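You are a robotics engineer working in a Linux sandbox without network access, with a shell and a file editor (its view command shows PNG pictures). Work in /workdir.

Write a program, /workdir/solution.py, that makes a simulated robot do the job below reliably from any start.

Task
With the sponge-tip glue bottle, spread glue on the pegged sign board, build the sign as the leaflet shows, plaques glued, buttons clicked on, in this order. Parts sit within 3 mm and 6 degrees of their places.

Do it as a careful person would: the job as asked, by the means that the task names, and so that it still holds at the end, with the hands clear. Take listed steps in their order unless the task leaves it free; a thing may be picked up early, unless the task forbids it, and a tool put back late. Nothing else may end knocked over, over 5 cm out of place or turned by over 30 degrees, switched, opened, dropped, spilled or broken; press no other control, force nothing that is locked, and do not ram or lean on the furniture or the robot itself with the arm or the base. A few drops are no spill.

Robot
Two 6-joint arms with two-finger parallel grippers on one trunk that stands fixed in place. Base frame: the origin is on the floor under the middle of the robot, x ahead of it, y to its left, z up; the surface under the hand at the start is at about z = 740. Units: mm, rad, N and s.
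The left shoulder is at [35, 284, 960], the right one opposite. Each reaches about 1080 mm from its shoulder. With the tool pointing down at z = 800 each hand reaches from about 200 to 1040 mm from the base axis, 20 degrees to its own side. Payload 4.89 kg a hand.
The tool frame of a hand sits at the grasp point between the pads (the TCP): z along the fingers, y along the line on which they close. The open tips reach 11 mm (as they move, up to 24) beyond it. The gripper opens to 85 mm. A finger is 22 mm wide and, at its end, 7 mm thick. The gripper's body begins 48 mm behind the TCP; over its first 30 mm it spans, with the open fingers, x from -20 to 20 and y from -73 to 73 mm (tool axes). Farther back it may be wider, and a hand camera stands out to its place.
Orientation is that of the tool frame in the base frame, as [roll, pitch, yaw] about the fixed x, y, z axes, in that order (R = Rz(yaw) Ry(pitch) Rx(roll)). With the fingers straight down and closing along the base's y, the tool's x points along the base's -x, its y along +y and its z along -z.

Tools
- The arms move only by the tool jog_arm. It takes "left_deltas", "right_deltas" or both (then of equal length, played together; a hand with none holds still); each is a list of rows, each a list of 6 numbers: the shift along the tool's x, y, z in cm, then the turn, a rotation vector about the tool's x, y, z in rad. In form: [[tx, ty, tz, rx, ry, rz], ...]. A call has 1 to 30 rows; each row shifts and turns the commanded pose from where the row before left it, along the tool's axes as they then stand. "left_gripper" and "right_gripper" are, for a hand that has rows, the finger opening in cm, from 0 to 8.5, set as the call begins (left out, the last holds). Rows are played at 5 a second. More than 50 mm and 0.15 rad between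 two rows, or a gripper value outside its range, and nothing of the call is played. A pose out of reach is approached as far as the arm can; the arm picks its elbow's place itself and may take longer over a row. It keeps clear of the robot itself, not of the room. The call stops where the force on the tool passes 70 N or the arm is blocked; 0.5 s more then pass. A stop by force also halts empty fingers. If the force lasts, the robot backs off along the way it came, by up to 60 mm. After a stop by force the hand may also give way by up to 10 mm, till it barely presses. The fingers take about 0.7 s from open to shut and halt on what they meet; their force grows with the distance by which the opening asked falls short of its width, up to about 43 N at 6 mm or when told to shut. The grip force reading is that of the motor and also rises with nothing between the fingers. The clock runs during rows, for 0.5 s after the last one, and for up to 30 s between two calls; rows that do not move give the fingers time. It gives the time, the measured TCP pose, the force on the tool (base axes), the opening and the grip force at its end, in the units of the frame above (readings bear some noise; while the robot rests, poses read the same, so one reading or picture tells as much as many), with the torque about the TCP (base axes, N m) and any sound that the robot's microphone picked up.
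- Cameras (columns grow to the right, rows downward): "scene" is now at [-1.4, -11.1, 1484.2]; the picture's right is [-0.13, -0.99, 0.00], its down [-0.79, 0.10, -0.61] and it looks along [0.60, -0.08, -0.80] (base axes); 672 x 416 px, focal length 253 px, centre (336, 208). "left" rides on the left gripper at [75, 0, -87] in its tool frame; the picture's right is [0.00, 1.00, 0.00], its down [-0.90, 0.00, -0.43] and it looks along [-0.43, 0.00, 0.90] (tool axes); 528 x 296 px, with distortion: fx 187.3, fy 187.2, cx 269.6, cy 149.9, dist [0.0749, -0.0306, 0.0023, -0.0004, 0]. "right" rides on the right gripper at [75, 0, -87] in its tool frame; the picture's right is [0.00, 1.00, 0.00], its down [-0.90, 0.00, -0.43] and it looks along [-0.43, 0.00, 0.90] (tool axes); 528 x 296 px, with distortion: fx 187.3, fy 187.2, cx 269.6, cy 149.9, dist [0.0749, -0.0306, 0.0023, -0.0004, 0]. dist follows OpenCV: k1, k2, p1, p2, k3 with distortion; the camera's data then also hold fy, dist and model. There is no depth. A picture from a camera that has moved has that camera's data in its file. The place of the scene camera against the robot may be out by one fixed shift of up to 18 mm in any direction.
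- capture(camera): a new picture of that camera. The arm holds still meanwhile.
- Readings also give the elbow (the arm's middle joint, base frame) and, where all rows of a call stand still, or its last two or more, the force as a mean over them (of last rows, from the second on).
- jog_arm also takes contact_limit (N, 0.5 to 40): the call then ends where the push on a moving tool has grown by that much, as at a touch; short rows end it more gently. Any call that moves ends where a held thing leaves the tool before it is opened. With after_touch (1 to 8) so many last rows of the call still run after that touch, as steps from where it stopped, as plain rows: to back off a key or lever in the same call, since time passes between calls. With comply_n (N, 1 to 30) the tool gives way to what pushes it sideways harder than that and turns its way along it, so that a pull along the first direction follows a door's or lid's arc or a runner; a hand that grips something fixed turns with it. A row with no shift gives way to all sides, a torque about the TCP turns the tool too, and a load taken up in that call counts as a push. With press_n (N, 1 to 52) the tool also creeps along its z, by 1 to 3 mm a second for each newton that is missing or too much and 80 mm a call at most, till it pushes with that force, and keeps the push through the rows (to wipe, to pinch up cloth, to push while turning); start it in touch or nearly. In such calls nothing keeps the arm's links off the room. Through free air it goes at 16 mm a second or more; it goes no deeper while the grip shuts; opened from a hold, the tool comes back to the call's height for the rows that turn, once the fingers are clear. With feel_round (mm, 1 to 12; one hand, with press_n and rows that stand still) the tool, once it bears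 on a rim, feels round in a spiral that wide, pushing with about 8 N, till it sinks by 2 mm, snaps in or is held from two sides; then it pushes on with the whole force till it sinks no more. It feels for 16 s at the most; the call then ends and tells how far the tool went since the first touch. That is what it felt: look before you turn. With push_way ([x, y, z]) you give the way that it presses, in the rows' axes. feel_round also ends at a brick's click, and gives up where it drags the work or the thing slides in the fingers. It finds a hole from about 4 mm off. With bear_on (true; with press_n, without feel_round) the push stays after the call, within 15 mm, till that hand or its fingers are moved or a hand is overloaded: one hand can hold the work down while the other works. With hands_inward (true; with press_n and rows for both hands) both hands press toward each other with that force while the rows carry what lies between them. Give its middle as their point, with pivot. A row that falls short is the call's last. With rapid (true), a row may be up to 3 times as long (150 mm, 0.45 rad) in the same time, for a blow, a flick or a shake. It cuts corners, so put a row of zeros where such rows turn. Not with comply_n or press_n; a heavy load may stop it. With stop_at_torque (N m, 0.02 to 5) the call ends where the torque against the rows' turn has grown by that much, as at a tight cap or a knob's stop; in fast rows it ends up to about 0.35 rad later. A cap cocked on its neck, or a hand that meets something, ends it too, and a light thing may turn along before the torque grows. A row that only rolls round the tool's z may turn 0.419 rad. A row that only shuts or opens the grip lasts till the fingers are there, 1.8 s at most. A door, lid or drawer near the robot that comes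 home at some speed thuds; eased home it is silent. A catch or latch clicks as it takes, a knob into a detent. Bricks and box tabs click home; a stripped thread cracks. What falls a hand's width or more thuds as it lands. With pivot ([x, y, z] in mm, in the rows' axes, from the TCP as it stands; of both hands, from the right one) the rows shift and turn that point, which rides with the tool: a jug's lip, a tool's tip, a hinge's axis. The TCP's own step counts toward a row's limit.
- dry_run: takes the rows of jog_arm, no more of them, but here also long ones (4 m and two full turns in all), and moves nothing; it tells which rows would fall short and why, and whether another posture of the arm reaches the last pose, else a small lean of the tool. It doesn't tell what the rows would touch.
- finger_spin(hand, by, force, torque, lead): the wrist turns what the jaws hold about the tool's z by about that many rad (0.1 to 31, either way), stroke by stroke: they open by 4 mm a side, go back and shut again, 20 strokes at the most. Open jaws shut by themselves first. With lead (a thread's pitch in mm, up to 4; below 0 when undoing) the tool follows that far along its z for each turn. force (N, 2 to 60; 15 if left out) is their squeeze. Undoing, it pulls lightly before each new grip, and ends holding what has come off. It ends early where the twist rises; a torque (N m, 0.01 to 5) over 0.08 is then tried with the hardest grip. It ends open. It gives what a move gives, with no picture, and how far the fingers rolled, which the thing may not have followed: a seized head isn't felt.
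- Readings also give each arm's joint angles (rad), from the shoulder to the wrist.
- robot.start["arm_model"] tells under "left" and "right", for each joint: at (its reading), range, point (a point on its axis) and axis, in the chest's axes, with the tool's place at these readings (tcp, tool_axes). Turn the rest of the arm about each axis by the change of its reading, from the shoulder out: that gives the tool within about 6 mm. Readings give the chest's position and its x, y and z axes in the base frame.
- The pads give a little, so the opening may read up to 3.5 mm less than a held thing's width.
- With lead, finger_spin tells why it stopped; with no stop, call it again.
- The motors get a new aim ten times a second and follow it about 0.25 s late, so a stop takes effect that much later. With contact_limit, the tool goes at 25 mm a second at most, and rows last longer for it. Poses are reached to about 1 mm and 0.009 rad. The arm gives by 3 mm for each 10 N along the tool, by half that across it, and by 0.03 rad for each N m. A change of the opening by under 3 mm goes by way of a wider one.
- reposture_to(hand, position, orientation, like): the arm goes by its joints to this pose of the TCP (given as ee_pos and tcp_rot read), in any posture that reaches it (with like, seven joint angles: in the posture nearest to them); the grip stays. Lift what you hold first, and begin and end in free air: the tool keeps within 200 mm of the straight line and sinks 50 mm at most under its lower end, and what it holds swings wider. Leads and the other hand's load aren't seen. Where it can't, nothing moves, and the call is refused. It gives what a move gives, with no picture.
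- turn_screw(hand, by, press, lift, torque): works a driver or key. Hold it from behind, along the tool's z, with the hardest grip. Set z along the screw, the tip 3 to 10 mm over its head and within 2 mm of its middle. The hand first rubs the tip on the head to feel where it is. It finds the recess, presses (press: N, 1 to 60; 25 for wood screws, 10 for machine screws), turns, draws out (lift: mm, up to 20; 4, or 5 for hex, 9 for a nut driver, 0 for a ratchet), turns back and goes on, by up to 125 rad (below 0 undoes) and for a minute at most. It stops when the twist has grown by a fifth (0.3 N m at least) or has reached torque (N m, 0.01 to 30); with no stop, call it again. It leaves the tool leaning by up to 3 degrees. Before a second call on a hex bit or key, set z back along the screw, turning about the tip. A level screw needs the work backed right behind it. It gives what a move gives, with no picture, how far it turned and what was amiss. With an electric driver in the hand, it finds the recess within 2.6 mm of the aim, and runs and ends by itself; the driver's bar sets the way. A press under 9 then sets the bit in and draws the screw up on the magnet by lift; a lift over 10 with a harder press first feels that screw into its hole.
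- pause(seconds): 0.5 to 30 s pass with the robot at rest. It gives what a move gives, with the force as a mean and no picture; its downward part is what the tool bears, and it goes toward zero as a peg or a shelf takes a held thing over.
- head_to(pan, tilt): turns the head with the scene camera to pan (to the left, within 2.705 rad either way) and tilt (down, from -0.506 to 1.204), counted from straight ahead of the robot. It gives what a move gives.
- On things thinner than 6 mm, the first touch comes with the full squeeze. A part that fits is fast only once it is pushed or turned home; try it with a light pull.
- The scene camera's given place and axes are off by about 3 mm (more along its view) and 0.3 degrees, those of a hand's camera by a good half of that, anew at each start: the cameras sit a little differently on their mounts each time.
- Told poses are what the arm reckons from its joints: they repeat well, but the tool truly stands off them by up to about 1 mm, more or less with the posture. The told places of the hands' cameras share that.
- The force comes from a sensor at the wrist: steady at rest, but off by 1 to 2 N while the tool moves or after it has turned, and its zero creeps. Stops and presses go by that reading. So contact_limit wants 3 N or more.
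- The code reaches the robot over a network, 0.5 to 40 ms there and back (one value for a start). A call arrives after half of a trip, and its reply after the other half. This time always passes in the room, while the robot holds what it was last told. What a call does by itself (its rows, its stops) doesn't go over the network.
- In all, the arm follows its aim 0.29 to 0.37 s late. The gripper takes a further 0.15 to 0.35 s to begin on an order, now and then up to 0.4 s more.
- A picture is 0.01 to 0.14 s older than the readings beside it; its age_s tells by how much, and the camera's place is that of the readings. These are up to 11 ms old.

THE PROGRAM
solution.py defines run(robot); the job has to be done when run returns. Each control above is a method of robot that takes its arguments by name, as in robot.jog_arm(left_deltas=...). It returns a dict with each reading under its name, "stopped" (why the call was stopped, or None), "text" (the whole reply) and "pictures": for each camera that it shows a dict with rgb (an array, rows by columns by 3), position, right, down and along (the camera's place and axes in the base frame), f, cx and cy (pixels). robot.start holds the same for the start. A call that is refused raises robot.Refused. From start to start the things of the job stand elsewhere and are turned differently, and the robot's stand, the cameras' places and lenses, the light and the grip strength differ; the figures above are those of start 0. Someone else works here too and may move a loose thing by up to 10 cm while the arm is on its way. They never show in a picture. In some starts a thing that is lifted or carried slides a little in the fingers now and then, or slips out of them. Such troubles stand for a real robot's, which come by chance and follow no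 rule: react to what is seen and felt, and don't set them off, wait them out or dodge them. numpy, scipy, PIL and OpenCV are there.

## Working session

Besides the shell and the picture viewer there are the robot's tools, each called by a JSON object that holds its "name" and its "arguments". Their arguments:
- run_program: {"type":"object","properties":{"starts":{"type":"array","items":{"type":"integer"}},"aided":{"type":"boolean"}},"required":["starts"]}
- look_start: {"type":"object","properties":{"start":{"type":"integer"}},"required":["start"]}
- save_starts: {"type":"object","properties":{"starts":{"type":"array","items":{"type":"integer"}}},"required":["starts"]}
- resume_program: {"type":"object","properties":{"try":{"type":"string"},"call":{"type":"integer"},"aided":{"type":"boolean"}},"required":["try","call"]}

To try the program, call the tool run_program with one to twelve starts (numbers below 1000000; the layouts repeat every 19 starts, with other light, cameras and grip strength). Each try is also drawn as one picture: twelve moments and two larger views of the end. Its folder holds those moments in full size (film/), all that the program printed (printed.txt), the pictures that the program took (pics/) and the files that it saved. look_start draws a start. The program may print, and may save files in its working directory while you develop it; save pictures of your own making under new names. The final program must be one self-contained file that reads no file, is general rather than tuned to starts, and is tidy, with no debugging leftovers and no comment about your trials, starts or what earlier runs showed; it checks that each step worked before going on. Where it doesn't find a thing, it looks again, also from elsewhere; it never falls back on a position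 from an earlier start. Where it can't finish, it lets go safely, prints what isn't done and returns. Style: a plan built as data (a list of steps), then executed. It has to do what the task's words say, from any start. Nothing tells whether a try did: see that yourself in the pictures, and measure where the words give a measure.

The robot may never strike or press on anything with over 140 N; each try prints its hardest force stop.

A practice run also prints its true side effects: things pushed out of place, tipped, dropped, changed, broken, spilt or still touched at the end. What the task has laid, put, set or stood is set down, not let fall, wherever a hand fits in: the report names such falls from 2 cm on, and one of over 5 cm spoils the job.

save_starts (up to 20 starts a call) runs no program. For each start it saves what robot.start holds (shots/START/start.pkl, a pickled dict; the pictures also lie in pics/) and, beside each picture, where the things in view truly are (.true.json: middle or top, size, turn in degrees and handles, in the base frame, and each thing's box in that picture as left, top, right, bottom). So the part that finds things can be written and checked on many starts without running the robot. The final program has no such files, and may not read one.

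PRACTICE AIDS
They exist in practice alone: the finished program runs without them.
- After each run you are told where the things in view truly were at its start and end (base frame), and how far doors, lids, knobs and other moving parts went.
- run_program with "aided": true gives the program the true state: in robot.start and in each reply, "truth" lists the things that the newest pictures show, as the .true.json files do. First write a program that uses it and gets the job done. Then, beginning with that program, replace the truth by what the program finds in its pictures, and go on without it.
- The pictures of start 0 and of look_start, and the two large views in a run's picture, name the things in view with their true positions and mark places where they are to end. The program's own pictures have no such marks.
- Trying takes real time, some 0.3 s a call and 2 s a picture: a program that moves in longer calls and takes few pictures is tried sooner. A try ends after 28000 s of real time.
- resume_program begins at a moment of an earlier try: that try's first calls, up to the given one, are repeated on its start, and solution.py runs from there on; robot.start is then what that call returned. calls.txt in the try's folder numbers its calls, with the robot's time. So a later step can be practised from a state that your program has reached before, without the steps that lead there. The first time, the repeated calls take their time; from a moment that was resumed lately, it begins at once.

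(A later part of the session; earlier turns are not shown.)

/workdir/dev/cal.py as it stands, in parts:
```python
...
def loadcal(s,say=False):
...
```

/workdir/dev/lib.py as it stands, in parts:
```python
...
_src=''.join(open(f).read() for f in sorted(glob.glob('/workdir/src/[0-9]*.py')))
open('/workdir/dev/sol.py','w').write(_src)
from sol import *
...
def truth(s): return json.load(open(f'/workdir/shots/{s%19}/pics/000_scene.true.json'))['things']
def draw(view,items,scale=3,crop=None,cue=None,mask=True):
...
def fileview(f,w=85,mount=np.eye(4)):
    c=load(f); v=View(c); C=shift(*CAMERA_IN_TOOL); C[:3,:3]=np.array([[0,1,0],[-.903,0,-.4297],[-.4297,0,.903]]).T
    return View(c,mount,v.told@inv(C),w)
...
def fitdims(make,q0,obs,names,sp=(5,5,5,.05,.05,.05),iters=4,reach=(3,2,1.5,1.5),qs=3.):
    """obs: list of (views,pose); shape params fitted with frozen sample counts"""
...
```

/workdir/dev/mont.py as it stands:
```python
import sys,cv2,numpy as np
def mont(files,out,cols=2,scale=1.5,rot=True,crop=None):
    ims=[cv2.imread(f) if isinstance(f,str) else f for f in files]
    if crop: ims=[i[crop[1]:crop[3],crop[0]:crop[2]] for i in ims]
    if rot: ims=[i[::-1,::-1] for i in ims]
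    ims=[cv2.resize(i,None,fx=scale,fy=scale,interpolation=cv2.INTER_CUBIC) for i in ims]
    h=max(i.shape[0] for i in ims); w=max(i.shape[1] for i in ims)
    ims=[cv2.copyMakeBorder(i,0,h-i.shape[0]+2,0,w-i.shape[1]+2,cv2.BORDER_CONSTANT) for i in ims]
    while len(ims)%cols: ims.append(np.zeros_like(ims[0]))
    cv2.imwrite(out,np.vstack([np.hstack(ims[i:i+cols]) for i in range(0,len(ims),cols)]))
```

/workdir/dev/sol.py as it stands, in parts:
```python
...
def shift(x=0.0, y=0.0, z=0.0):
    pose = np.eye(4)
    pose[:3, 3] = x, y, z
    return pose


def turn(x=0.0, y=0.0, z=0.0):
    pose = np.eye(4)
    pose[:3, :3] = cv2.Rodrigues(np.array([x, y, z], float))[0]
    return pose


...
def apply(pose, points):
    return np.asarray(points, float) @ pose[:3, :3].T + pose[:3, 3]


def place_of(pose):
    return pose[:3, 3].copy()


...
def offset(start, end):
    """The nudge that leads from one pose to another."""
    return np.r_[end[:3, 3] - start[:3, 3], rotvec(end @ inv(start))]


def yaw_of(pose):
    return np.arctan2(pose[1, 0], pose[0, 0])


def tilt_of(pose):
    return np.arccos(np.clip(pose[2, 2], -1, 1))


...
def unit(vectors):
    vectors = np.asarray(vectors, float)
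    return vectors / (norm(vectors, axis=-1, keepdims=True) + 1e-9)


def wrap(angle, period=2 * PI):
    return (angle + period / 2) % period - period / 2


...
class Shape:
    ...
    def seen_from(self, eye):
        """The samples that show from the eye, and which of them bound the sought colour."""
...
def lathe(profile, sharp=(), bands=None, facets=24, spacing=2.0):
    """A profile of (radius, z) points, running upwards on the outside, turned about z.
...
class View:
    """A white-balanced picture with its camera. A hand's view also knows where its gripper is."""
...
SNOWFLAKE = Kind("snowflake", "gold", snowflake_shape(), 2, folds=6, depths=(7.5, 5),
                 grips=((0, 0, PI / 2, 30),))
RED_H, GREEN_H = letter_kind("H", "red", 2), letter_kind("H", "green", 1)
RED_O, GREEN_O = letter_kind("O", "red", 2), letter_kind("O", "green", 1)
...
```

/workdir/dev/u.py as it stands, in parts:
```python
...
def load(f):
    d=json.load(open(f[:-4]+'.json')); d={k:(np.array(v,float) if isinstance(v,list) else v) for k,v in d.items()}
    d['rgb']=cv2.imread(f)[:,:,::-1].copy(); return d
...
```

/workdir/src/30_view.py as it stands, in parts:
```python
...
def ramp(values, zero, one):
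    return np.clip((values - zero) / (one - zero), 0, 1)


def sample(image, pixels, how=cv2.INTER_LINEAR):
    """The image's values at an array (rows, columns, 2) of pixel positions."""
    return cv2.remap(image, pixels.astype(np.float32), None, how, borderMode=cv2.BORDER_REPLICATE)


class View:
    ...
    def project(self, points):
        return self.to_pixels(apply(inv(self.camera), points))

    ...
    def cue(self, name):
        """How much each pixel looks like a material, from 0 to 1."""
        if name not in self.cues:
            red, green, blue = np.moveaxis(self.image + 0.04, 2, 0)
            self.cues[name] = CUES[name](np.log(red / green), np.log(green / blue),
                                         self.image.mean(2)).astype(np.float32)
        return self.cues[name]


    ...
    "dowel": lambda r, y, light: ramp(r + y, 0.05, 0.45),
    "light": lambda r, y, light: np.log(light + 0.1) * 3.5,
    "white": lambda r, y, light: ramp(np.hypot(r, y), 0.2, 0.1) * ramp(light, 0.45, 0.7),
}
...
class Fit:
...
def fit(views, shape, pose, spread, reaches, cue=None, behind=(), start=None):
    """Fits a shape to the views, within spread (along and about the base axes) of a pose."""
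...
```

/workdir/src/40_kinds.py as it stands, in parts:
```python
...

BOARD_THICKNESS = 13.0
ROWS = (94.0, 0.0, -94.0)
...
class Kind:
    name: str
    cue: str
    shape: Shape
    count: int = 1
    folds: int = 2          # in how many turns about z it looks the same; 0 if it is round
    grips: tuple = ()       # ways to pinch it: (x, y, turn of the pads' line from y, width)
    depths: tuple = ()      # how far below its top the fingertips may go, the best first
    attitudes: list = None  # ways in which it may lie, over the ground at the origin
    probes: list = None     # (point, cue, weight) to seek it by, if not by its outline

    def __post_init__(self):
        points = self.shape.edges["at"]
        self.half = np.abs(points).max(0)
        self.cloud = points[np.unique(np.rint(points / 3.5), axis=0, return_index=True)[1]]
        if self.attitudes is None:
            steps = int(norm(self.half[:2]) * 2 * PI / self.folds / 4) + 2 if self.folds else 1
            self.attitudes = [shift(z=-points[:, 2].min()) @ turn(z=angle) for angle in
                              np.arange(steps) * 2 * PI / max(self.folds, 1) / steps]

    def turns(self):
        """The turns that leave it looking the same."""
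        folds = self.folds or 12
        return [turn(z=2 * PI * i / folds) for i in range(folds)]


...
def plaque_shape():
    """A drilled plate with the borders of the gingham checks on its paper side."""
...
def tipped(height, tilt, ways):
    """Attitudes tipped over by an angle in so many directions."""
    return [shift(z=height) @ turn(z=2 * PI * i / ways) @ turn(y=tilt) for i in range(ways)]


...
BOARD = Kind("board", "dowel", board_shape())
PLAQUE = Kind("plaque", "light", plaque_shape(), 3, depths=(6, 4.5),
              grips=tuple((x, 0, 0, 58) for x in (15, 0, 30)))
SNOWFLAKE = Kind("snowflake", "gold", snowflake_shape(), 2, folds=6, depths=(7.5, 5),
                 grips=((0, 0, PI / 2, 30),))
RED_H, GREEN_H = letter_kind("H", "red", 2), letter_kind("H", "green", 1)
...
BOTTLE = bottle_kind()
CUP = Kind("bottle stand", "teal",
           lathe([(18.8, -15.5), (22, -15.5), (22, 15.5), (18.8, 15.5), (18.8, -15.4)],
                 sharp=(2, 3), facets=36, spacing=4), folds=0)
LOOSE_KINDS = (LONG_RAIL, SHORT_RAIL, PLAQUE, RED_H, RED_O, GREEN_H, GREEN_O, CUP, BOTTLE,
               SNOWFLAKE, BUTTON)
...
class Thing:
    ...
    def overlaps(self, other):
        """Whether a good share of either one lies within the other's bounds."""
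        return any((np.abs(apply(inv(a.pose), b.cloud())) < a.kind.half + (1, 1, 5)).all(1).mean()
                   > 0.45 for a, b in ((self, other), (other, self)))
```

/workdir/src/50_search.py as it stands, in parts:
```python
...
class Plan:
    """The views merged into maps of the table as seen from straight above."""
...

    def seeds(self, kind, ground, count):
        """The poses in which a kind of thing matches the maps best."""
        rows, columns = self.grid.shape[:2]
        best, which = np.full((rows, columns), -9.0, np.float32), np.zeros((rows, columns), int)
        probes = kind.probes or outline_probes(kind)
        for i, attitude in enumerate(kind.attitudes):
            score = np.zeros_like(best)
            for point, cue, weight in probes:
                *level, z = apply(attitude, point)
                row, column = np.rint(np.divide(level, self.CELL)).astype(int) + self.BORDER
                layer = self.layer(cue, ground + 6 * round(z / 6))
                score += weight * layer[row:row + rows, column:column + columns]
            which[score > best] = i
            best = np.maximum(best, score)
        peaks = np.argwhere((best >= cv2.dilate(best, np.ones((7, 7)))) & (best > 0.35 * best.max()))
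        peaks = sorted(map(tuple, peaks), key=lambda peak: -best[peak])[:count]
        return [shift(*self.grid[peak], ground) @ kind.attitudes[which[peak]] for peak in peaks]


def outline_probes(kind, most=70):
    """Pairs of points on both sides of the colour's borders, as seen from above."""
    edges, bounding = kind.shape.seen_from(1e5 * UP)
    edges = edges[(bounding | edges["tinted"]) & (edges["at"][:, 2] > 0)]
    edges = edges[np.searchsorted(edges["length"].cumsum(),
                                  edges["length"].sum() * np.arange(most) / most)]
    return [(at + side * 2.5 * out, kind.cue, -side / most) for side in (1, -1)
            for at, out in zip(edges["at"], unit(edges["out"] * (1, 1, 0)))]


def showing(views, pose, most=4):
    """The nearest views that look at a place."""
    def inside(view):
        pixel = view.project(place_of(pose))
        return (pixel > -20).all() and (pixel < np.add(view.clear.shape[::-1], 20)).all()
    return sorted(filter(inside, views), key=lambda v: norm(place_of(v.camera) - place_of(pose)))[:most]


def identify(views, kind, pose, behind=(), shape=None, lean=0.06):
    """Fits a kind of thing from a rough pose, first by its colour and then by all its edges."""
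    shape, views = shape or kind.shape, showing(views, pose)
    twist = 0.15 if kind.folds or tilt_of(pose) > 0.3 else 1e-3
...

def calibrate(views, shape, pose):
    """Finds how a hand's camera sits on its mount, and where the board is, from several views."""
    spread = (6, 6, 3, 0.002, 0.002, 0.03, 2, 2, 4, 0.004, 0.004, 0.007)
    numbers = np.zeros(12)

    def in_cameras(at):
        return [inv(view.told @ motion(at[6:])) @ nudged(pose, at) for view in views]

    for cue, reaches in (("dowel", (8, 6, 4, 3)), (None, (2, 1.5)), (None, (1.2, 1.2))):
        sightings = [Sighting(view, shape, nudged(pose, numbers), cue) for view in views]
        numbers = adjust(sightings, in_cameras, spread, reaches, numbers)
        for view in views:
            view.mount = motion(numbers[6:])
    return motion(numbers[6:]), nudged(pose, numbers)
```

View /workdir/v/a.png

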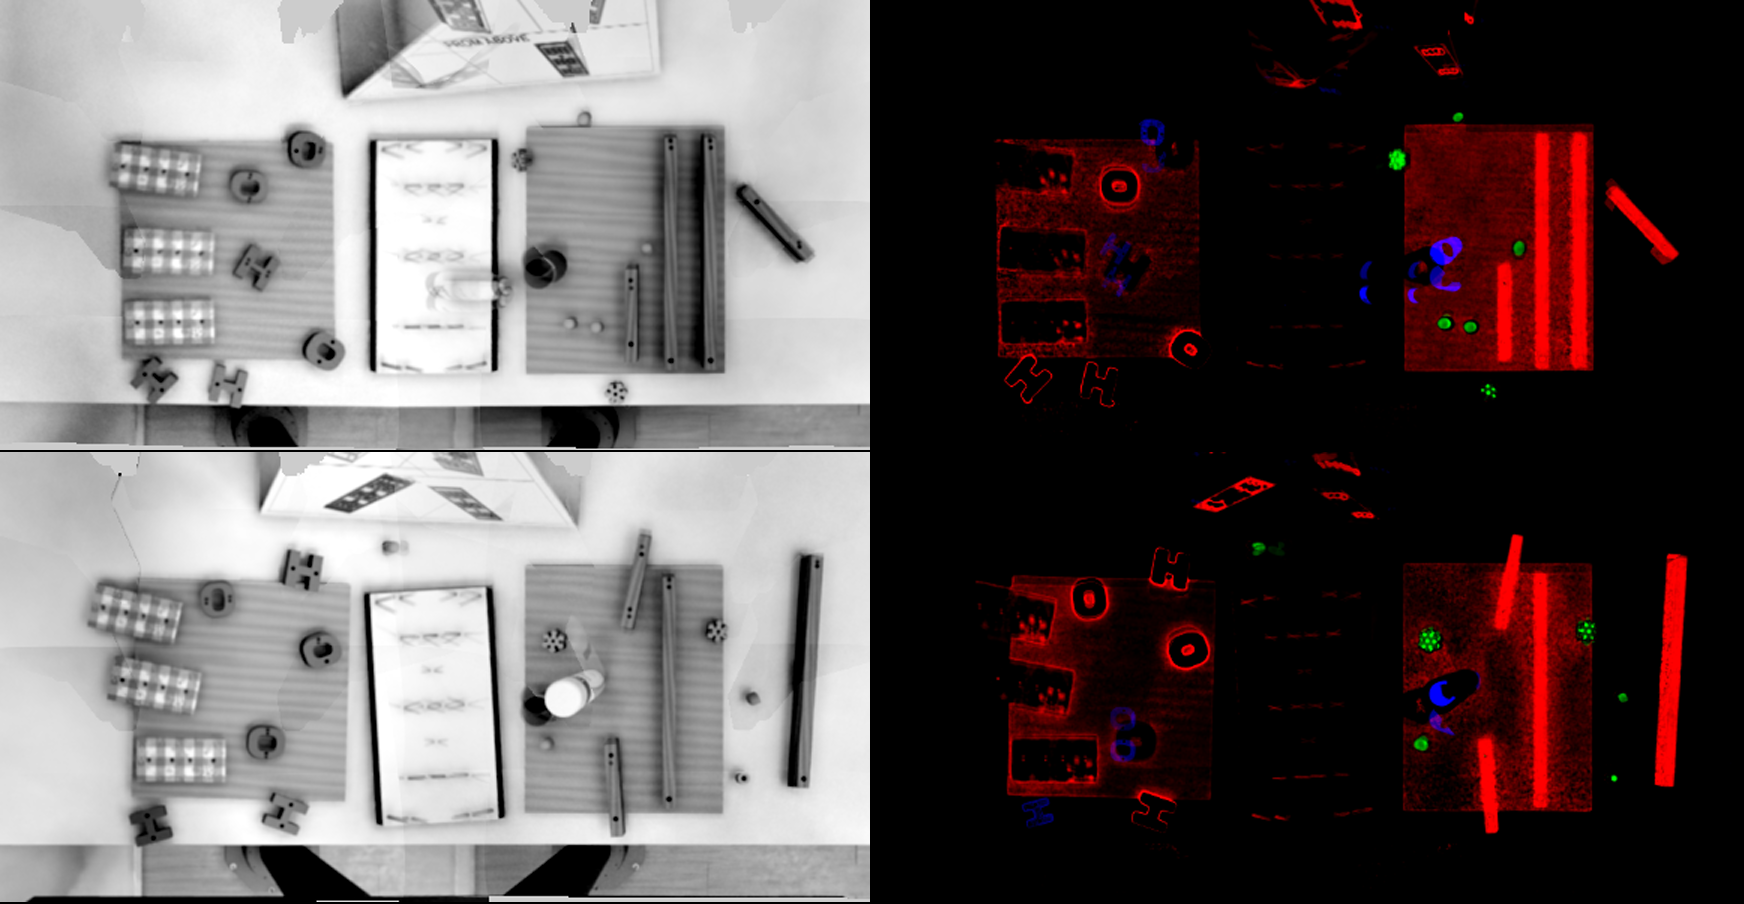

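```bash
cd /workdir; python3 - <<'E'
import re
def sub(f,a,b):
    s=open(f).read(); assert a in s,a; open(f,'w').write(s.replace(a,b))
f='src/30_view.py'
sub(f,'''    "light": lambda r, y, light: np.log(light + 0.1) * 3.5,
''','''    "checks": lambda r, y, light: (np.tanh(7 * np.log(light / cv2.GaussianBlur(light, (0, 0), 7)))
                                   * ramp(np.hypot(r, y), 0.4, 0.25) * 0.8),
''')
sub(f,'''                                         self.image.mean(2)).astype''','''                                         self.image.mean(2) + 0.005).astype''')
f='src/40_kinds.py'
sub(f,'BOARD_THICKNESS = 13.0','BOARD_THICKNESS = 13.5')
sub(f,'''PLAQUE = Kind("plaque", "light", plaque_shape(), 3, depths=(6, 4.5),
              grips=tuple((x, 0, 0, 58) for x in (15, 0, 30)))''','''PLAQUE = Kind("plaque", "checks", plaque_shape(), 3, depths=(6, 4.5), detail=5,
              grips=tuple((x, 0, 0, 58) for x in (15, 0, 30)), attitudes=tipped(4, 0, 72),
              lookalikes=(shift(-3.5, -4.5) @ turn(z=PI),))''')
sub(f,'''                 grips=((0, 0, PI / 2, 30),))''','''                 grips=((0, 0, PI / 2, 30),), detail=2.5, attitudes=tipped(5, 0, 48)[:8])''')
sub(f,'''not by its outline
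''','''not by its outline
    detail: float = 7.0     # how far off a guess may be before its edges get mixed up
    lookalikes: tuple = ()  # moves that leave it looking nearly the same
''')
s=open('src/50_search.py').read()
a=s.index('    def seeds('); b=s.index('def calibrate')
s=s[:a]+'''    def seeds(self, kind, ground, count):
        """The poses in which a kind of thing matches the maps best, for each way of lying."""
        rows, columns = self.grid.shape[:2]
        points, cues, weights = zip(*(kind.probes or outline_probes(kind)))
        for _, attitudes in itertools.groupby(kind.attitudes, lambda pose: pose[2, 3]):
            attitudes = list(attitudes)
            scores = np.zeros((len(attitudes), rows, columns), np.float32)
            for score, attitude in zip(scores, attitudes):
                cells = np.rint(apply(attitude, points) / (self.CELL, self.CELL, 6)).astype(int)
                for (row, column, z), cue, weight in zip(cells, cues, weights):
                    layer = self.layer(cue, ground + 6 * z)[row + self.BORDER:, column + self.BORDER:]
                    score += np.float32(weight) * layer[:rows, :columns]
            best = scores.max(0)
            peaks = np.argwhere((best >= cv2.dilate(best, np.ones((7, 7)))) & (best > 0.03))
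            for row, column in sorted(peaks, key=lambda peak: -best[tuple(peak)])[:count]:
                yield shift(*self.grid[row, column], ground) @ attitudes[scores[:, row, column].argmax()]


def outline_probes(kind, most=80):
    """Pairs of points on both sides of the colour's borders, as many facing each way."""
    edges = kind.shape.seen_from(1e5 * UP)[0]
    edges = edges[edges["tinted"] & (edges["at"][:, 2] > 0)]
    outs = unit(edges["out"] * (1, 1, 0))
    shares = np.cumsum(edges["length"] / ((outs @ outs.T) ** 2 @ edges["length"]))
    chosen = np.searchsorted(shares, shares[-1] * (np.arange(most) + 0.5) / most)
    return [(edges["at"][i] + side * min(2.5, 0.7 * kind.detail) * outs[i], kind.cue, -side / most)
            for side in (1, -1) for i in chosen]


def showing(views, kind, pose, most=3):
    """The nearest views in which a good part of a thing would show."""
    def share(view):
        return sample(view.clear, view.project(apply(pose, kind.cloud))[None]).mean()
    views = sorted(views, key=lambda view: norm(place_of(view.camera) - place_of(pose)))
    return [view for view in views if share(view) > 0.2][:most]


def identify(views, kind, pose, behind=(), lean=0.06):
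    """Fits a kind of thing from a rough pose, first by its colour and then by all its edges."""
    views = showing(views, kind, pose)
    if not views:
        return Fit(pose, 0.0, 0.0)
    reach = kind.detail * views[0].focal[0] / norm(place_of(views[0].camera) - place_of(pose))
    reaches = np.maximum(reach * np.array([1, 0.8, 0.7, 0.5, 0.3]), 1.5)
    twist = 0.15 if kind.folds or tilt_of(pose) > 0.3 else 1e-3
    spread = (8, 8, 5, lean, lean, twist)

    def by_colour(seed):
        first = fit(views, kind.shape, seed, (8, 8, 3, lean / 5, lean / 5, twist), reaches[:2],
                    kind.cue, behind)
        return fit(views, kind.shape, seed, spread, reaches[2:], kind.cue, behind, first.pose)

    def by_edges(seed):
        rough = by_colour(seed)
        fine = fit(views, kind.shape, seed, spread, (2, 1.5, 1.2), None, behind, rough.pose)
        return Fit(fine.pose, np.sqrt(rough.score * fine.score), fine.seen)

    return max((by_edges(pose @ move) for move in (np.eye(4), *kind.lookalikes)),
               key=lambda found: found.score)


def discover(plan, kind, count, known, ground=TABLE_Z + 4):
    """Up to count things of a kind that the plan's views show beside the known things."""
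    found = []
    tall = [(thing.kind.shape, thing.pose) for thing in known if thing.kind in (BOTTLE, CUP)]
    others = [thing for thing in known if thing.kind is not BOARD and {kind, thing.kind} != {BOTTLE, CUP}]
    for seed in plan.seeds(kind, ground, 6 + 5 * count) if count else ():
        rivals = others + [thing for thing in found if thing.score > 0.55]
        if not any(Thing(kind, seed).overlaps(other) for other in rivals):
            result = identify(plan.views, kind, seed, tall)
            found.append(Thing(kind, result.pose, result.score * min(1.0, result.seen / 0.6)))
    kept = []
    for thing in sorted(found, key=lambda thing: -thing.score):
        if thing.score > 0.3 and not any(thing.overlaps(other) for other in others + kept):
            kept.append(thing)
    return kept[:count + EXTRA]


EXTRA = 0

'''+s[b:]
open('src/50_search.py','w').write(s)
E
cat > dev/ed.py <<'E'
def sub(f,a,b,n=1):
    import glob
    f=glob.glob(f'/workdir/src/{f}*')[0]; s=open(f).read(); assert s.count(a)>=1,('missing',a); assert n!=1 or s.count(a)==1,('many',a); open(f,'w').write(s.replace(a,b))
def cut(f,a,b,new):
    """replace from start of a up to (not including) b"""
    import glob
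    f=glob.glob(f'/workdir/src/{f}*')[0]; s=open(f).read(); i=s.index(a); j=s.index(b,i+len(a)) if b else len(s); open(f,'w').write(s[:i]+new+s[j:])
E
cat > dev/det.py <<'E'
from cal import *
sol.EXTRA=1
for s in map(int,sys.argv[1:]):
    V,B=loadcal(s); T=truth(s); b=B[:2,3]; t0=time.time()
    pl=Plan(V,b-(240,580),b+(320,580)); print('==',s); known=[]
    for k in LOOSE_KINDS:
        D=discover(pl,k,k.count,known); known+=D[:k.count]; o=[]
        for i,f in enumerate(D):
            t=min(T,key=lambda t:norm(np.array(t['centre'])-place_of(f.pose))); d=norm(np.array(t['centre'])-place_of(f.pose))
            o.append(('| ' if i==k.count else '')+f"{f.score:.2f}"+(f"[{d:.1f} {np.degrees(wrap(yaw_of(f.pose)-np.radians(t['yaw']),2*PI/(1 if k is PLAQUE else k.folds or 999))):.0f} t{np.degrees(tilt_of(f.pose)):.0f}/{t['tilt']}]" if d<12 and i<k.count else str(np.rint(place_of(f.pose)).astype(int).tolist())))
        print(k.name,*o,end='; ')
    print('%.0fs'%(time.time()-t0))
E
python3 -c "
import json;print(json.load(open('shots/0/pics/000_scene.true.json'))['things'][0])"; python3 dev/det.py 0 5 6 > /tmp/a & python3 dev/det.py 8 13 17; wait; cat /tmp/a
```

```text
{'name': 'sponge-tip glue bottle', 'centre': [547.0, -107.0, 770.0], 'size': [33.0, 33.0, 98.0], 'yaw': 0.0, 'tilt': 90, 'foot_top_z': [751.0, 789.0], 'box': [331, 203, 359, 214]}
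== 0
long rail 0.72[2.2 -0 t3/0] 0.61[1.3 -0 t1/0] | 0.37[566, -557, 747]; short rail 0.89[1.4 0 t1/0] 0.67[2.0 -1 t7/0] | 0.30[441, -354, 745]; plaque 0.74[0.6 -1 t0/0] 0.67[1.1 -0 t0/0] 0.65[1.1 -1 t1/0]; red H 0.85[4.6 -1 t4/6] 0.67[0.7 -1 t2/0] | 0.32[400, 312, 746]; red O 0.59[1.3 -3 t2/0] 0.52[6.1 -0 t2/0]; green H 0.42[1.2 -1 t1/0] | 0.31[747, 129, 749]; green O 0.62[2.3 0 t1/0]; bottle stand 0.36[576, -198, 755]; glue bottle 0.65[1.5 -0 t89/90]; snowflake 0.33[8.5 -0 t1/0]; button 0.58[597, -322, 756] 0.57[773, -240, 751] 0.47[495, -258, 753] 0.47[500, -223, 753] | 0.45[719, -161, 754]; 11s
== 5
long rail 0.63[2.8 0 t3/0] 0.54[4.5 0 t0/0] | 0.32[491, -599, 754]; short rail 0.70[0.3 -0 t1/0] 0.66[2.2 0 t1/0]; plaque 0.78[0.4 0 t0/0] 0.69[1.1 -0 t4/5] 0.64[2.3 -0 t0/0]; red H 0.67[1.6 0 t1/0] 0.44[4.4 -1 t11/13] | 0.32[675, 101, 752]; red O 0.65[1.3 -3 t3/0] 0.62[0.8 1 t1/0]; green H 0.56[1.4 1 t1/0]; green O 0.70[1.1 1 t1/0]; bottle stand 0.39[525, -196, 758]; glue bottle 0.54[1.9 -0 t1/0] | 0.41[812, 263, 788]; snowflake 0.42[377, -231, 751]; button 0.62[10.6 -0 t0/0] 0.59[539, -243, 753] 0.58[697, -182, 754] 0.40[6.4 -0 t1/0] | 0.36[406, -318, 754]; 11s
== 6
long rail 0.62[1.8 0 t2/0] 0.57[4.1 0 t1/0] | 0.34[587, -218, 755]; short rail 0.71[1.5 -0 t1/0] 0.39[343, -360, 754]; plaque 0.73[1.3 1 t0/0] 0.70[1.7 1 t0/0] 0.68[0.8 -0 t0/0]; red H 0.78[2.4 -1 t1/0] 0.63[0.8 -1 t1/0] | 0.36[457, 89, 752]; red O 0.89[0.5 -0 t1/0] 0.67[1.6 -2 t3/0]; green H 0.70[0.9 1 t2/0] | 0.39[343, 132, 751]; green O 0.61[0.5 0 t1/0]; bottle stand 0.44[477, -196, 757]; glue bottle 0.72[4.9 -0 t58/50]; snowflake 0.30[5.4 -1 t2/0]; button 0.61[616, -268, 752] 0.56[381, -471, 749] 0.52[299, -268, 750] 0.41[685, -150, 745] | 0.34[574, -146, 758]; 11sTraceback (most recent call last):
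  File "/workdir/dev/det.py", line 1, in <module>
    from cal import *
  File "/workdir/dev/cal.py", line 1, in <module>
    from lib import *
  File "/workdir/dev/lib.py", line 8, in <module>
    np.set_printoptions(precision=2,suppress=True,linewidth=170)
    ^^
NameError: name 'np' is not defined
```

```bash
cd /workdir; python3 - <<'E'
s=open('dev/lib.py').read()
s=s.replace("open('/workdir/dev/sol.py','w').write(_src)","import os\nopen(f'/tmp/sol{os.getpid()}','w').write(_src); os.system(f'cp /tmp/sol{os.getpid()} /workdir/dev/.s{os.getpid()}; mv /workdir/dev/.s{os.getpid()} /workdir/dev/sol.py')")
open('dev/lib.py','w').write(s)
E
cat > dev/t1.py <<'E'
from cal import *
V,B=loadcal(0); T=truth(0); ims=[]
for k,p in ((RED_O,shift(682,207,752)),(GREEN_H,shift(574,197,752)@turn(z=np.radians(59))),(SNOWFLAKE,shift(406,-282,745)@turn(z=np.radians(-86))),(CUP,shift(577,-195,761.5))):
    f=identify(V,k,p); print(f.score,offset(p,f.pose))
    for v in showing(V,k,p):
        d=norm(place_of(v.camera)-place_of(p)); print(V.index(v),round(d),v.project(place_of(p)))
        ims+=[draw(v,[(k.shape,f.pose)],d/45,(300,300)),draw(v,[(k.shape,f.pose)],d/45,(300,300),k.cue)]
mont(ims,'v/a.png',6,1)
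E
rm v/a.png; python3 dev/t1.py
```

```text
0.5888182477103379 [-0.86  0.93  0.29  0.01 -0.02 -0.04]
2 269 [232.11 140.01]
4 300 [227.44  28.16]
0 324 [235.13 256.4 ]
0.4101279662184132 [-1.23  0.24  0.45 -0.01  0.02 -0.  ]
0 281 [226.55 183.3 ]
2 288 [221.57  59.18]
7 332 [470.95 125.01]
0.3070078861108844 [-1.94  0.77 -0.61 -0.   -0.02 -0.02]
1 297 [310.05  62.84]
6 415 [177.87 263.53]
0.3622577531551153 [-0.79 -3.4  -6.32  0.05 -0.08  0.  ]
7 272 [135.07 131.05]
11 276 [135.31 119.25]
12 282 [140.94 148.7 ]
```

View /workdir/v/a.png

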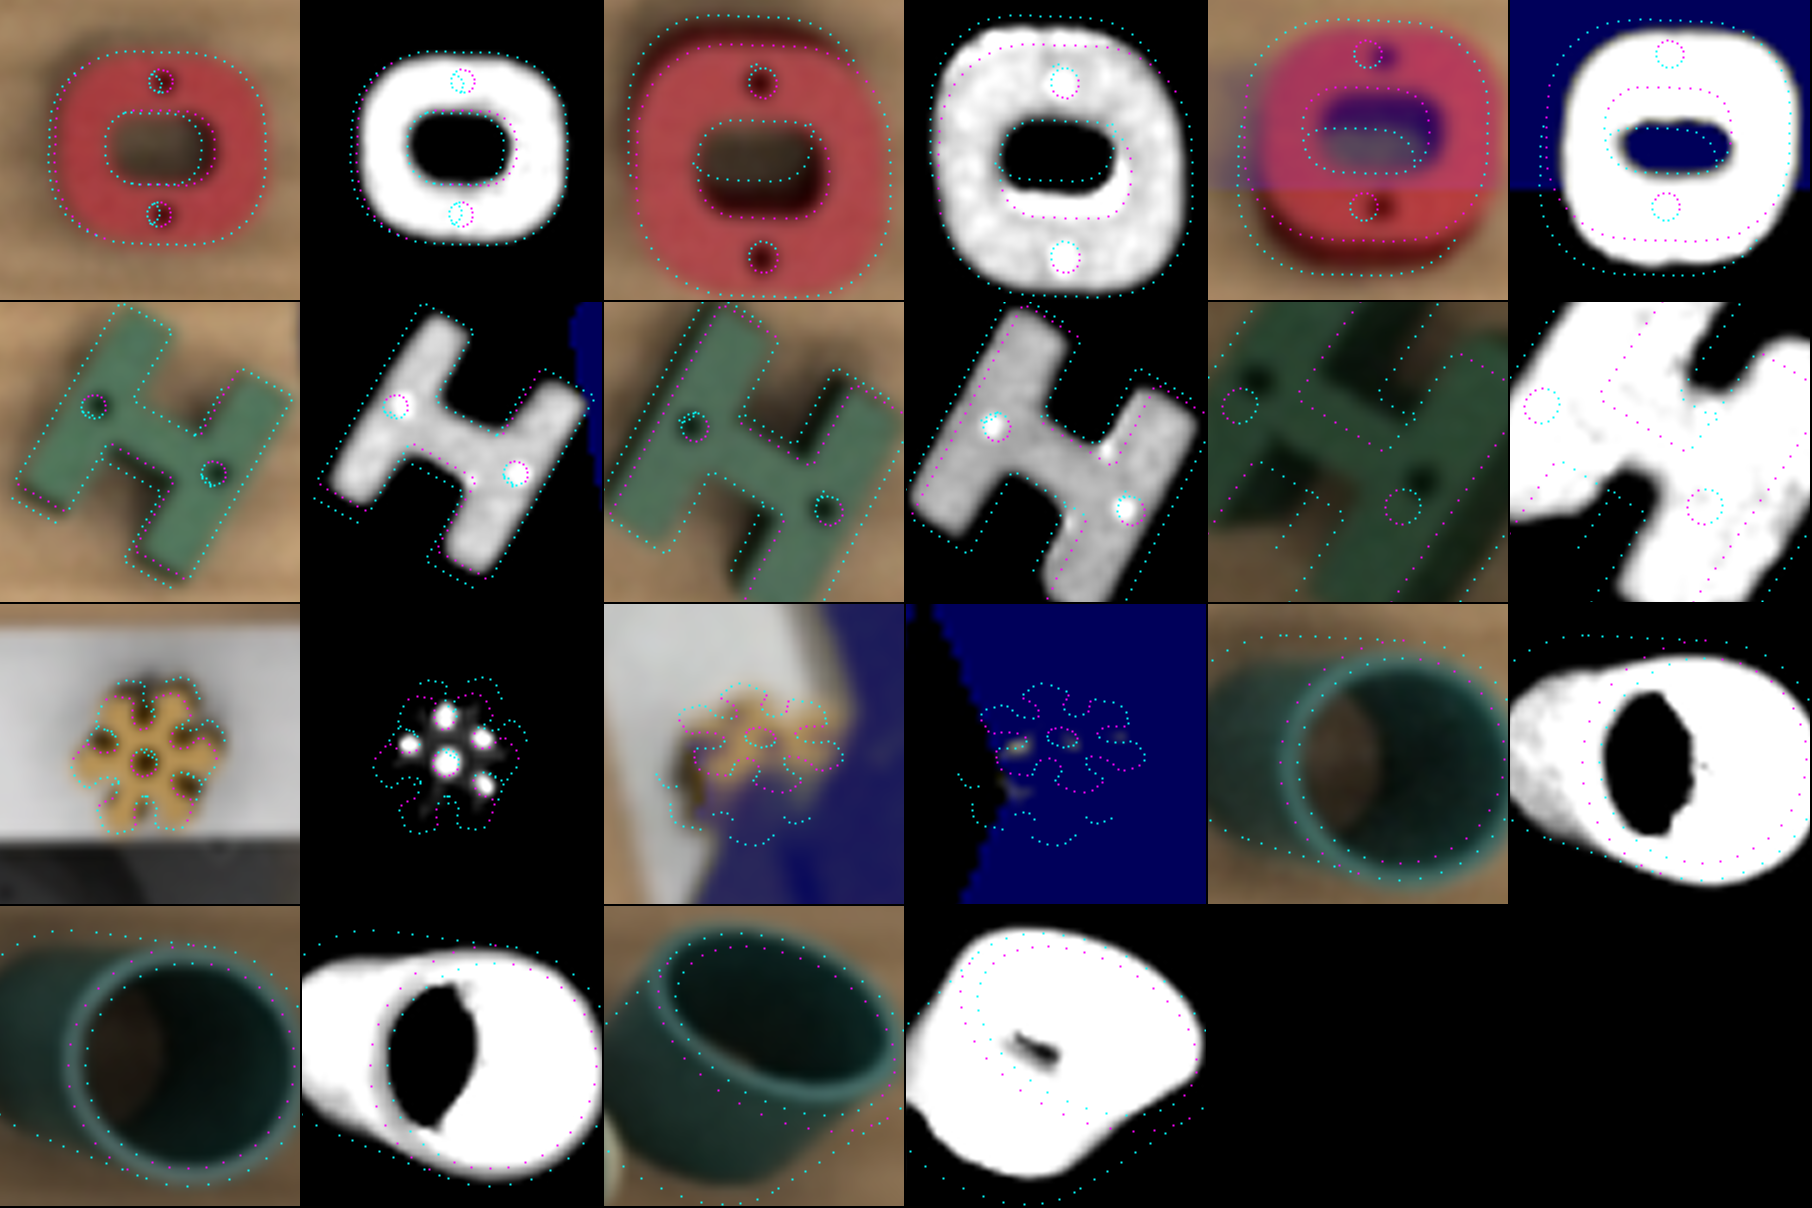

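```bash
cd /workdir; cat > dev/t1.py <<'E'
from cal import *
def ry(v,P):
    px=v.project(P)[None]
    if sample(v.clear,px).min()<1: return None
    c=np.median(sample(v.image,px)[0],0)+.04; return np.array([np.log(c[0]/c[1]),np.log(c[1]/c[2]),c.mean()-.04])
ring=lambda r,z:[(r*np.cos(a),r*np.sin(a),z) for a in np.arange(6)*PI/3]
for s in (0,5,6,8,13,17):
    V,B=loadcal(s); T=truth(s); g=lambda n:[shift(*t['centre'])@turn(z=np.radians(t['yaw'])) for t in T if n in t['name']]
    out=[]
    for name,P in (('flake',apply(g('snow')[0],ring(10,5))),('rail',apply(g('long')[0],[(0,y,10) for y in (-30,0,30)])),('green',apply(g('green o')[0],[(0,18,6),(0,-18,6)]))):
        o=[x for x in (ry(v,P) for v in V) if x is not None]; out+=[name,*o[:2]]
    for v in (V[0],V[1],V[6],V[11]):
        c=v.image+.04; r=np.log(c[...,0]/c[...,1]); y=np.log(c[...,1]/c[...,2]); m=(r>.1)&(y>r)&(c.mean(2)>.4)
        out+=['mat',np.array([np.median(r[m]),np.median(y[m]),np.median(c.mean(2)[m]),np.percentile((y-1.5*r)[m],97)])]
    print(s,*out)
V,B=loadcal(0)
mk=lambda q:lathe([(q[1],0),(q[0],0),(q[0],q[2]),(q[1],q[2]),(q[1],0.1)],sharp=(2,3),facets=48)
vs=[V[i] for i in (7,8,11,12)]
p=fit(vs,mk([20,17.5,30]),shift(577,-195,746),[3,3,.5,.001,.001,.001],(5,3,2),'teal').pose
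print(fitdims(mk,[20.5,17.5,30],[(vs,p)],'R r h',sp=(3,3,.5,.001,.001,.001))[2][0][:3,3])
E
python3 dev/t1.py
```

```text
0 flake [0.21 0.5  0.7 ] rail [0.21 0.19 0.45] [0.22 0.19 0.42] green [-0.3   0.19  0.49] mat [0.2  0.29 0.78 0.02] mat [0.2  0.28 0.68 0.05] mat [0.2  0.29 0.69 0.1 ] mat [0.2  0.3  0.62 0.02]
5 flake [0.22 0.47 0.61] rail [0.21 0.19 0.46] [0.2  0.18 0.43] green [-0.32  0.22  0.45] mat [0.2  0.29 0.78 0.01] mat [0.2  0.28 0.67 0.06] mat [0.19 0.28 0.71 0.03] mat [0.2  0.3  0.62 0.03]
6 flake [0.23 0.6  0.66] [0.23 0.59 0.67] rail [0.23 0.21 0.44] [0.22 0.18 0.42] green [-0.33  0.22  0.44] mat [0.2  0.28 0.77 0.02] mat [0.2  0.29 0.62 0.07] mat [0.19 0.27 0.67 0.14] mat [0.2  0.3  0.62 0.05]
8 flake [0.23 0.63 0.55] [0.21 0.51 0.66] rail [0.21 0.2  0.48] [0.21 0.18 0.44] green [-0.36  0.24  0.49] [-0.34  0.22  0.47] mat [0.2  0.3  0.78 0.03] mat [0.19 0.29 0.66 0.06] mat [0.19 0.29 0.69 0.11] mat [0.2  0.3  0.64 0.04]
13 flake [0.2  0.49 0.58] [0.2  0.51 0.65] rail [0.22 0.19 0.52] [0.21 0.17 0.46] green [-0.32  0.22  0.52] [-0.29  0.2   0.48] mat [0.19 0.29 0.78 0.03] mat [0.19 0.28 0.69 0.05] mat [0.19 0.28 0.69 0.1 ] mat [0.19 0.3  0.64 0.06]
17 flake [0.24 0.63 0.57] [0.26 0.67 0.51] rail [0.2  0.2  0.46] [0.21 0.18 0.42] green [-0.33  0.22  0.48] mat [0.21 0.29 0.73 0.01] mat [0.2  0.28 0.64 0.05] mat [0.2  0.28 0.7  0.07] mat [0.2  0.3  0.65 0.04]
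R=19.23 r=18.32 h=31.80 med 0.50
[ 574.7  -194.07  743.41]
```

```bash
cd /workdir; cat > dev/t1.py <<'E'
from cal import *
from scipy.optimize import minimize
def rect(v,q,res=2):
    U,W=np.meshgrid(np.arange(-260,260,res),np.arange(330,-20,-res))
    P=apply(shift(q[0],q[3],740)@turn(z=q[1]/200-PI/2)@turn(-q[2]/200),np.dstack([U,0*U,W]))
    px=v.project(P); return sample(v.image,px),sample(v.clear,px)>.99
def cost(q,vs,y,sg):
    R=[]
    for v in vs:
        im,m=rect(v,[*q,y],3); g=np.log(im.mean(2)+.05); g=cv2.GaussianBlur(g,(0,0),sg)-cv2.GaussianBlur(g,(0,0),sg*2+2); m=cv2.erode(np.uint8(m),np.ones((11,11)))>0
        m[:12]=0;m[-10:]=0;m[:,:25]=0;m[:,-25:]=0; R.append((g,m))
    s=0
    for (a,ma),(b,mb) in itertools.combinations(R,2):
        m=ma&mb
        if m.sum()>300: s+=np.corrcoef(a[m],b[m])[0,1]
    return -s
ims=[]
sets=[(14,[fileview(f'runs/003_start14/pics/{n}_right.png') for n in ('003','006','010','015','019','022','026')],(441,24))]
for s in (0,6,13):
    V,B=loadcal(s); sets.append((s,V[:6]+[View(load(f'shots/{s}/pics/000_scene.png'))]+V[6:10],B[:2,3]))
for s,vs,b in sets:
    q=min(([b[0]+dx,yw,l] for dx in range(190,270,15) for yw in (-20,0,20) for l in (70,100)),key=lambda q:cost(q,vs,b[1],3))
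    for sg in (2,.7): r=minimize(cost,q,(vs,b[1],sg),'Nelder-Mead',options=dict(initial_simplex=np.vstack([q,q+np.eye(3)*6]),maxfev=90)); q=r.x
    print(s,q[0]-b[0],np.degrees(q[1:]/200),r.fun)
    R=[rect(v,[*q,b[1]],.625) for v in vs]; im=sum(i*m[...,None] for i,m in R)/(sum(m for i,m in R)[...,None]+1e-6)
    ims.append(np.uint8(np.clip(im[...,::-1]*200,0,255)))
mont(ims,'v/a.png',2,1,False)
E
rm v/a.png; python3 dev/t1.py
```

```text
14 231.6381813836631 [ 2.02 30.04] -18.643181597072353
0 192.61677220005868 [-15.36  50.92] -6.593491182669194
6 175.6322520298146 [ 3.42 38.06] -3.636351764184726
13 192.91492147737677 [-5.72 17.7 ] -2.5667478424895
```

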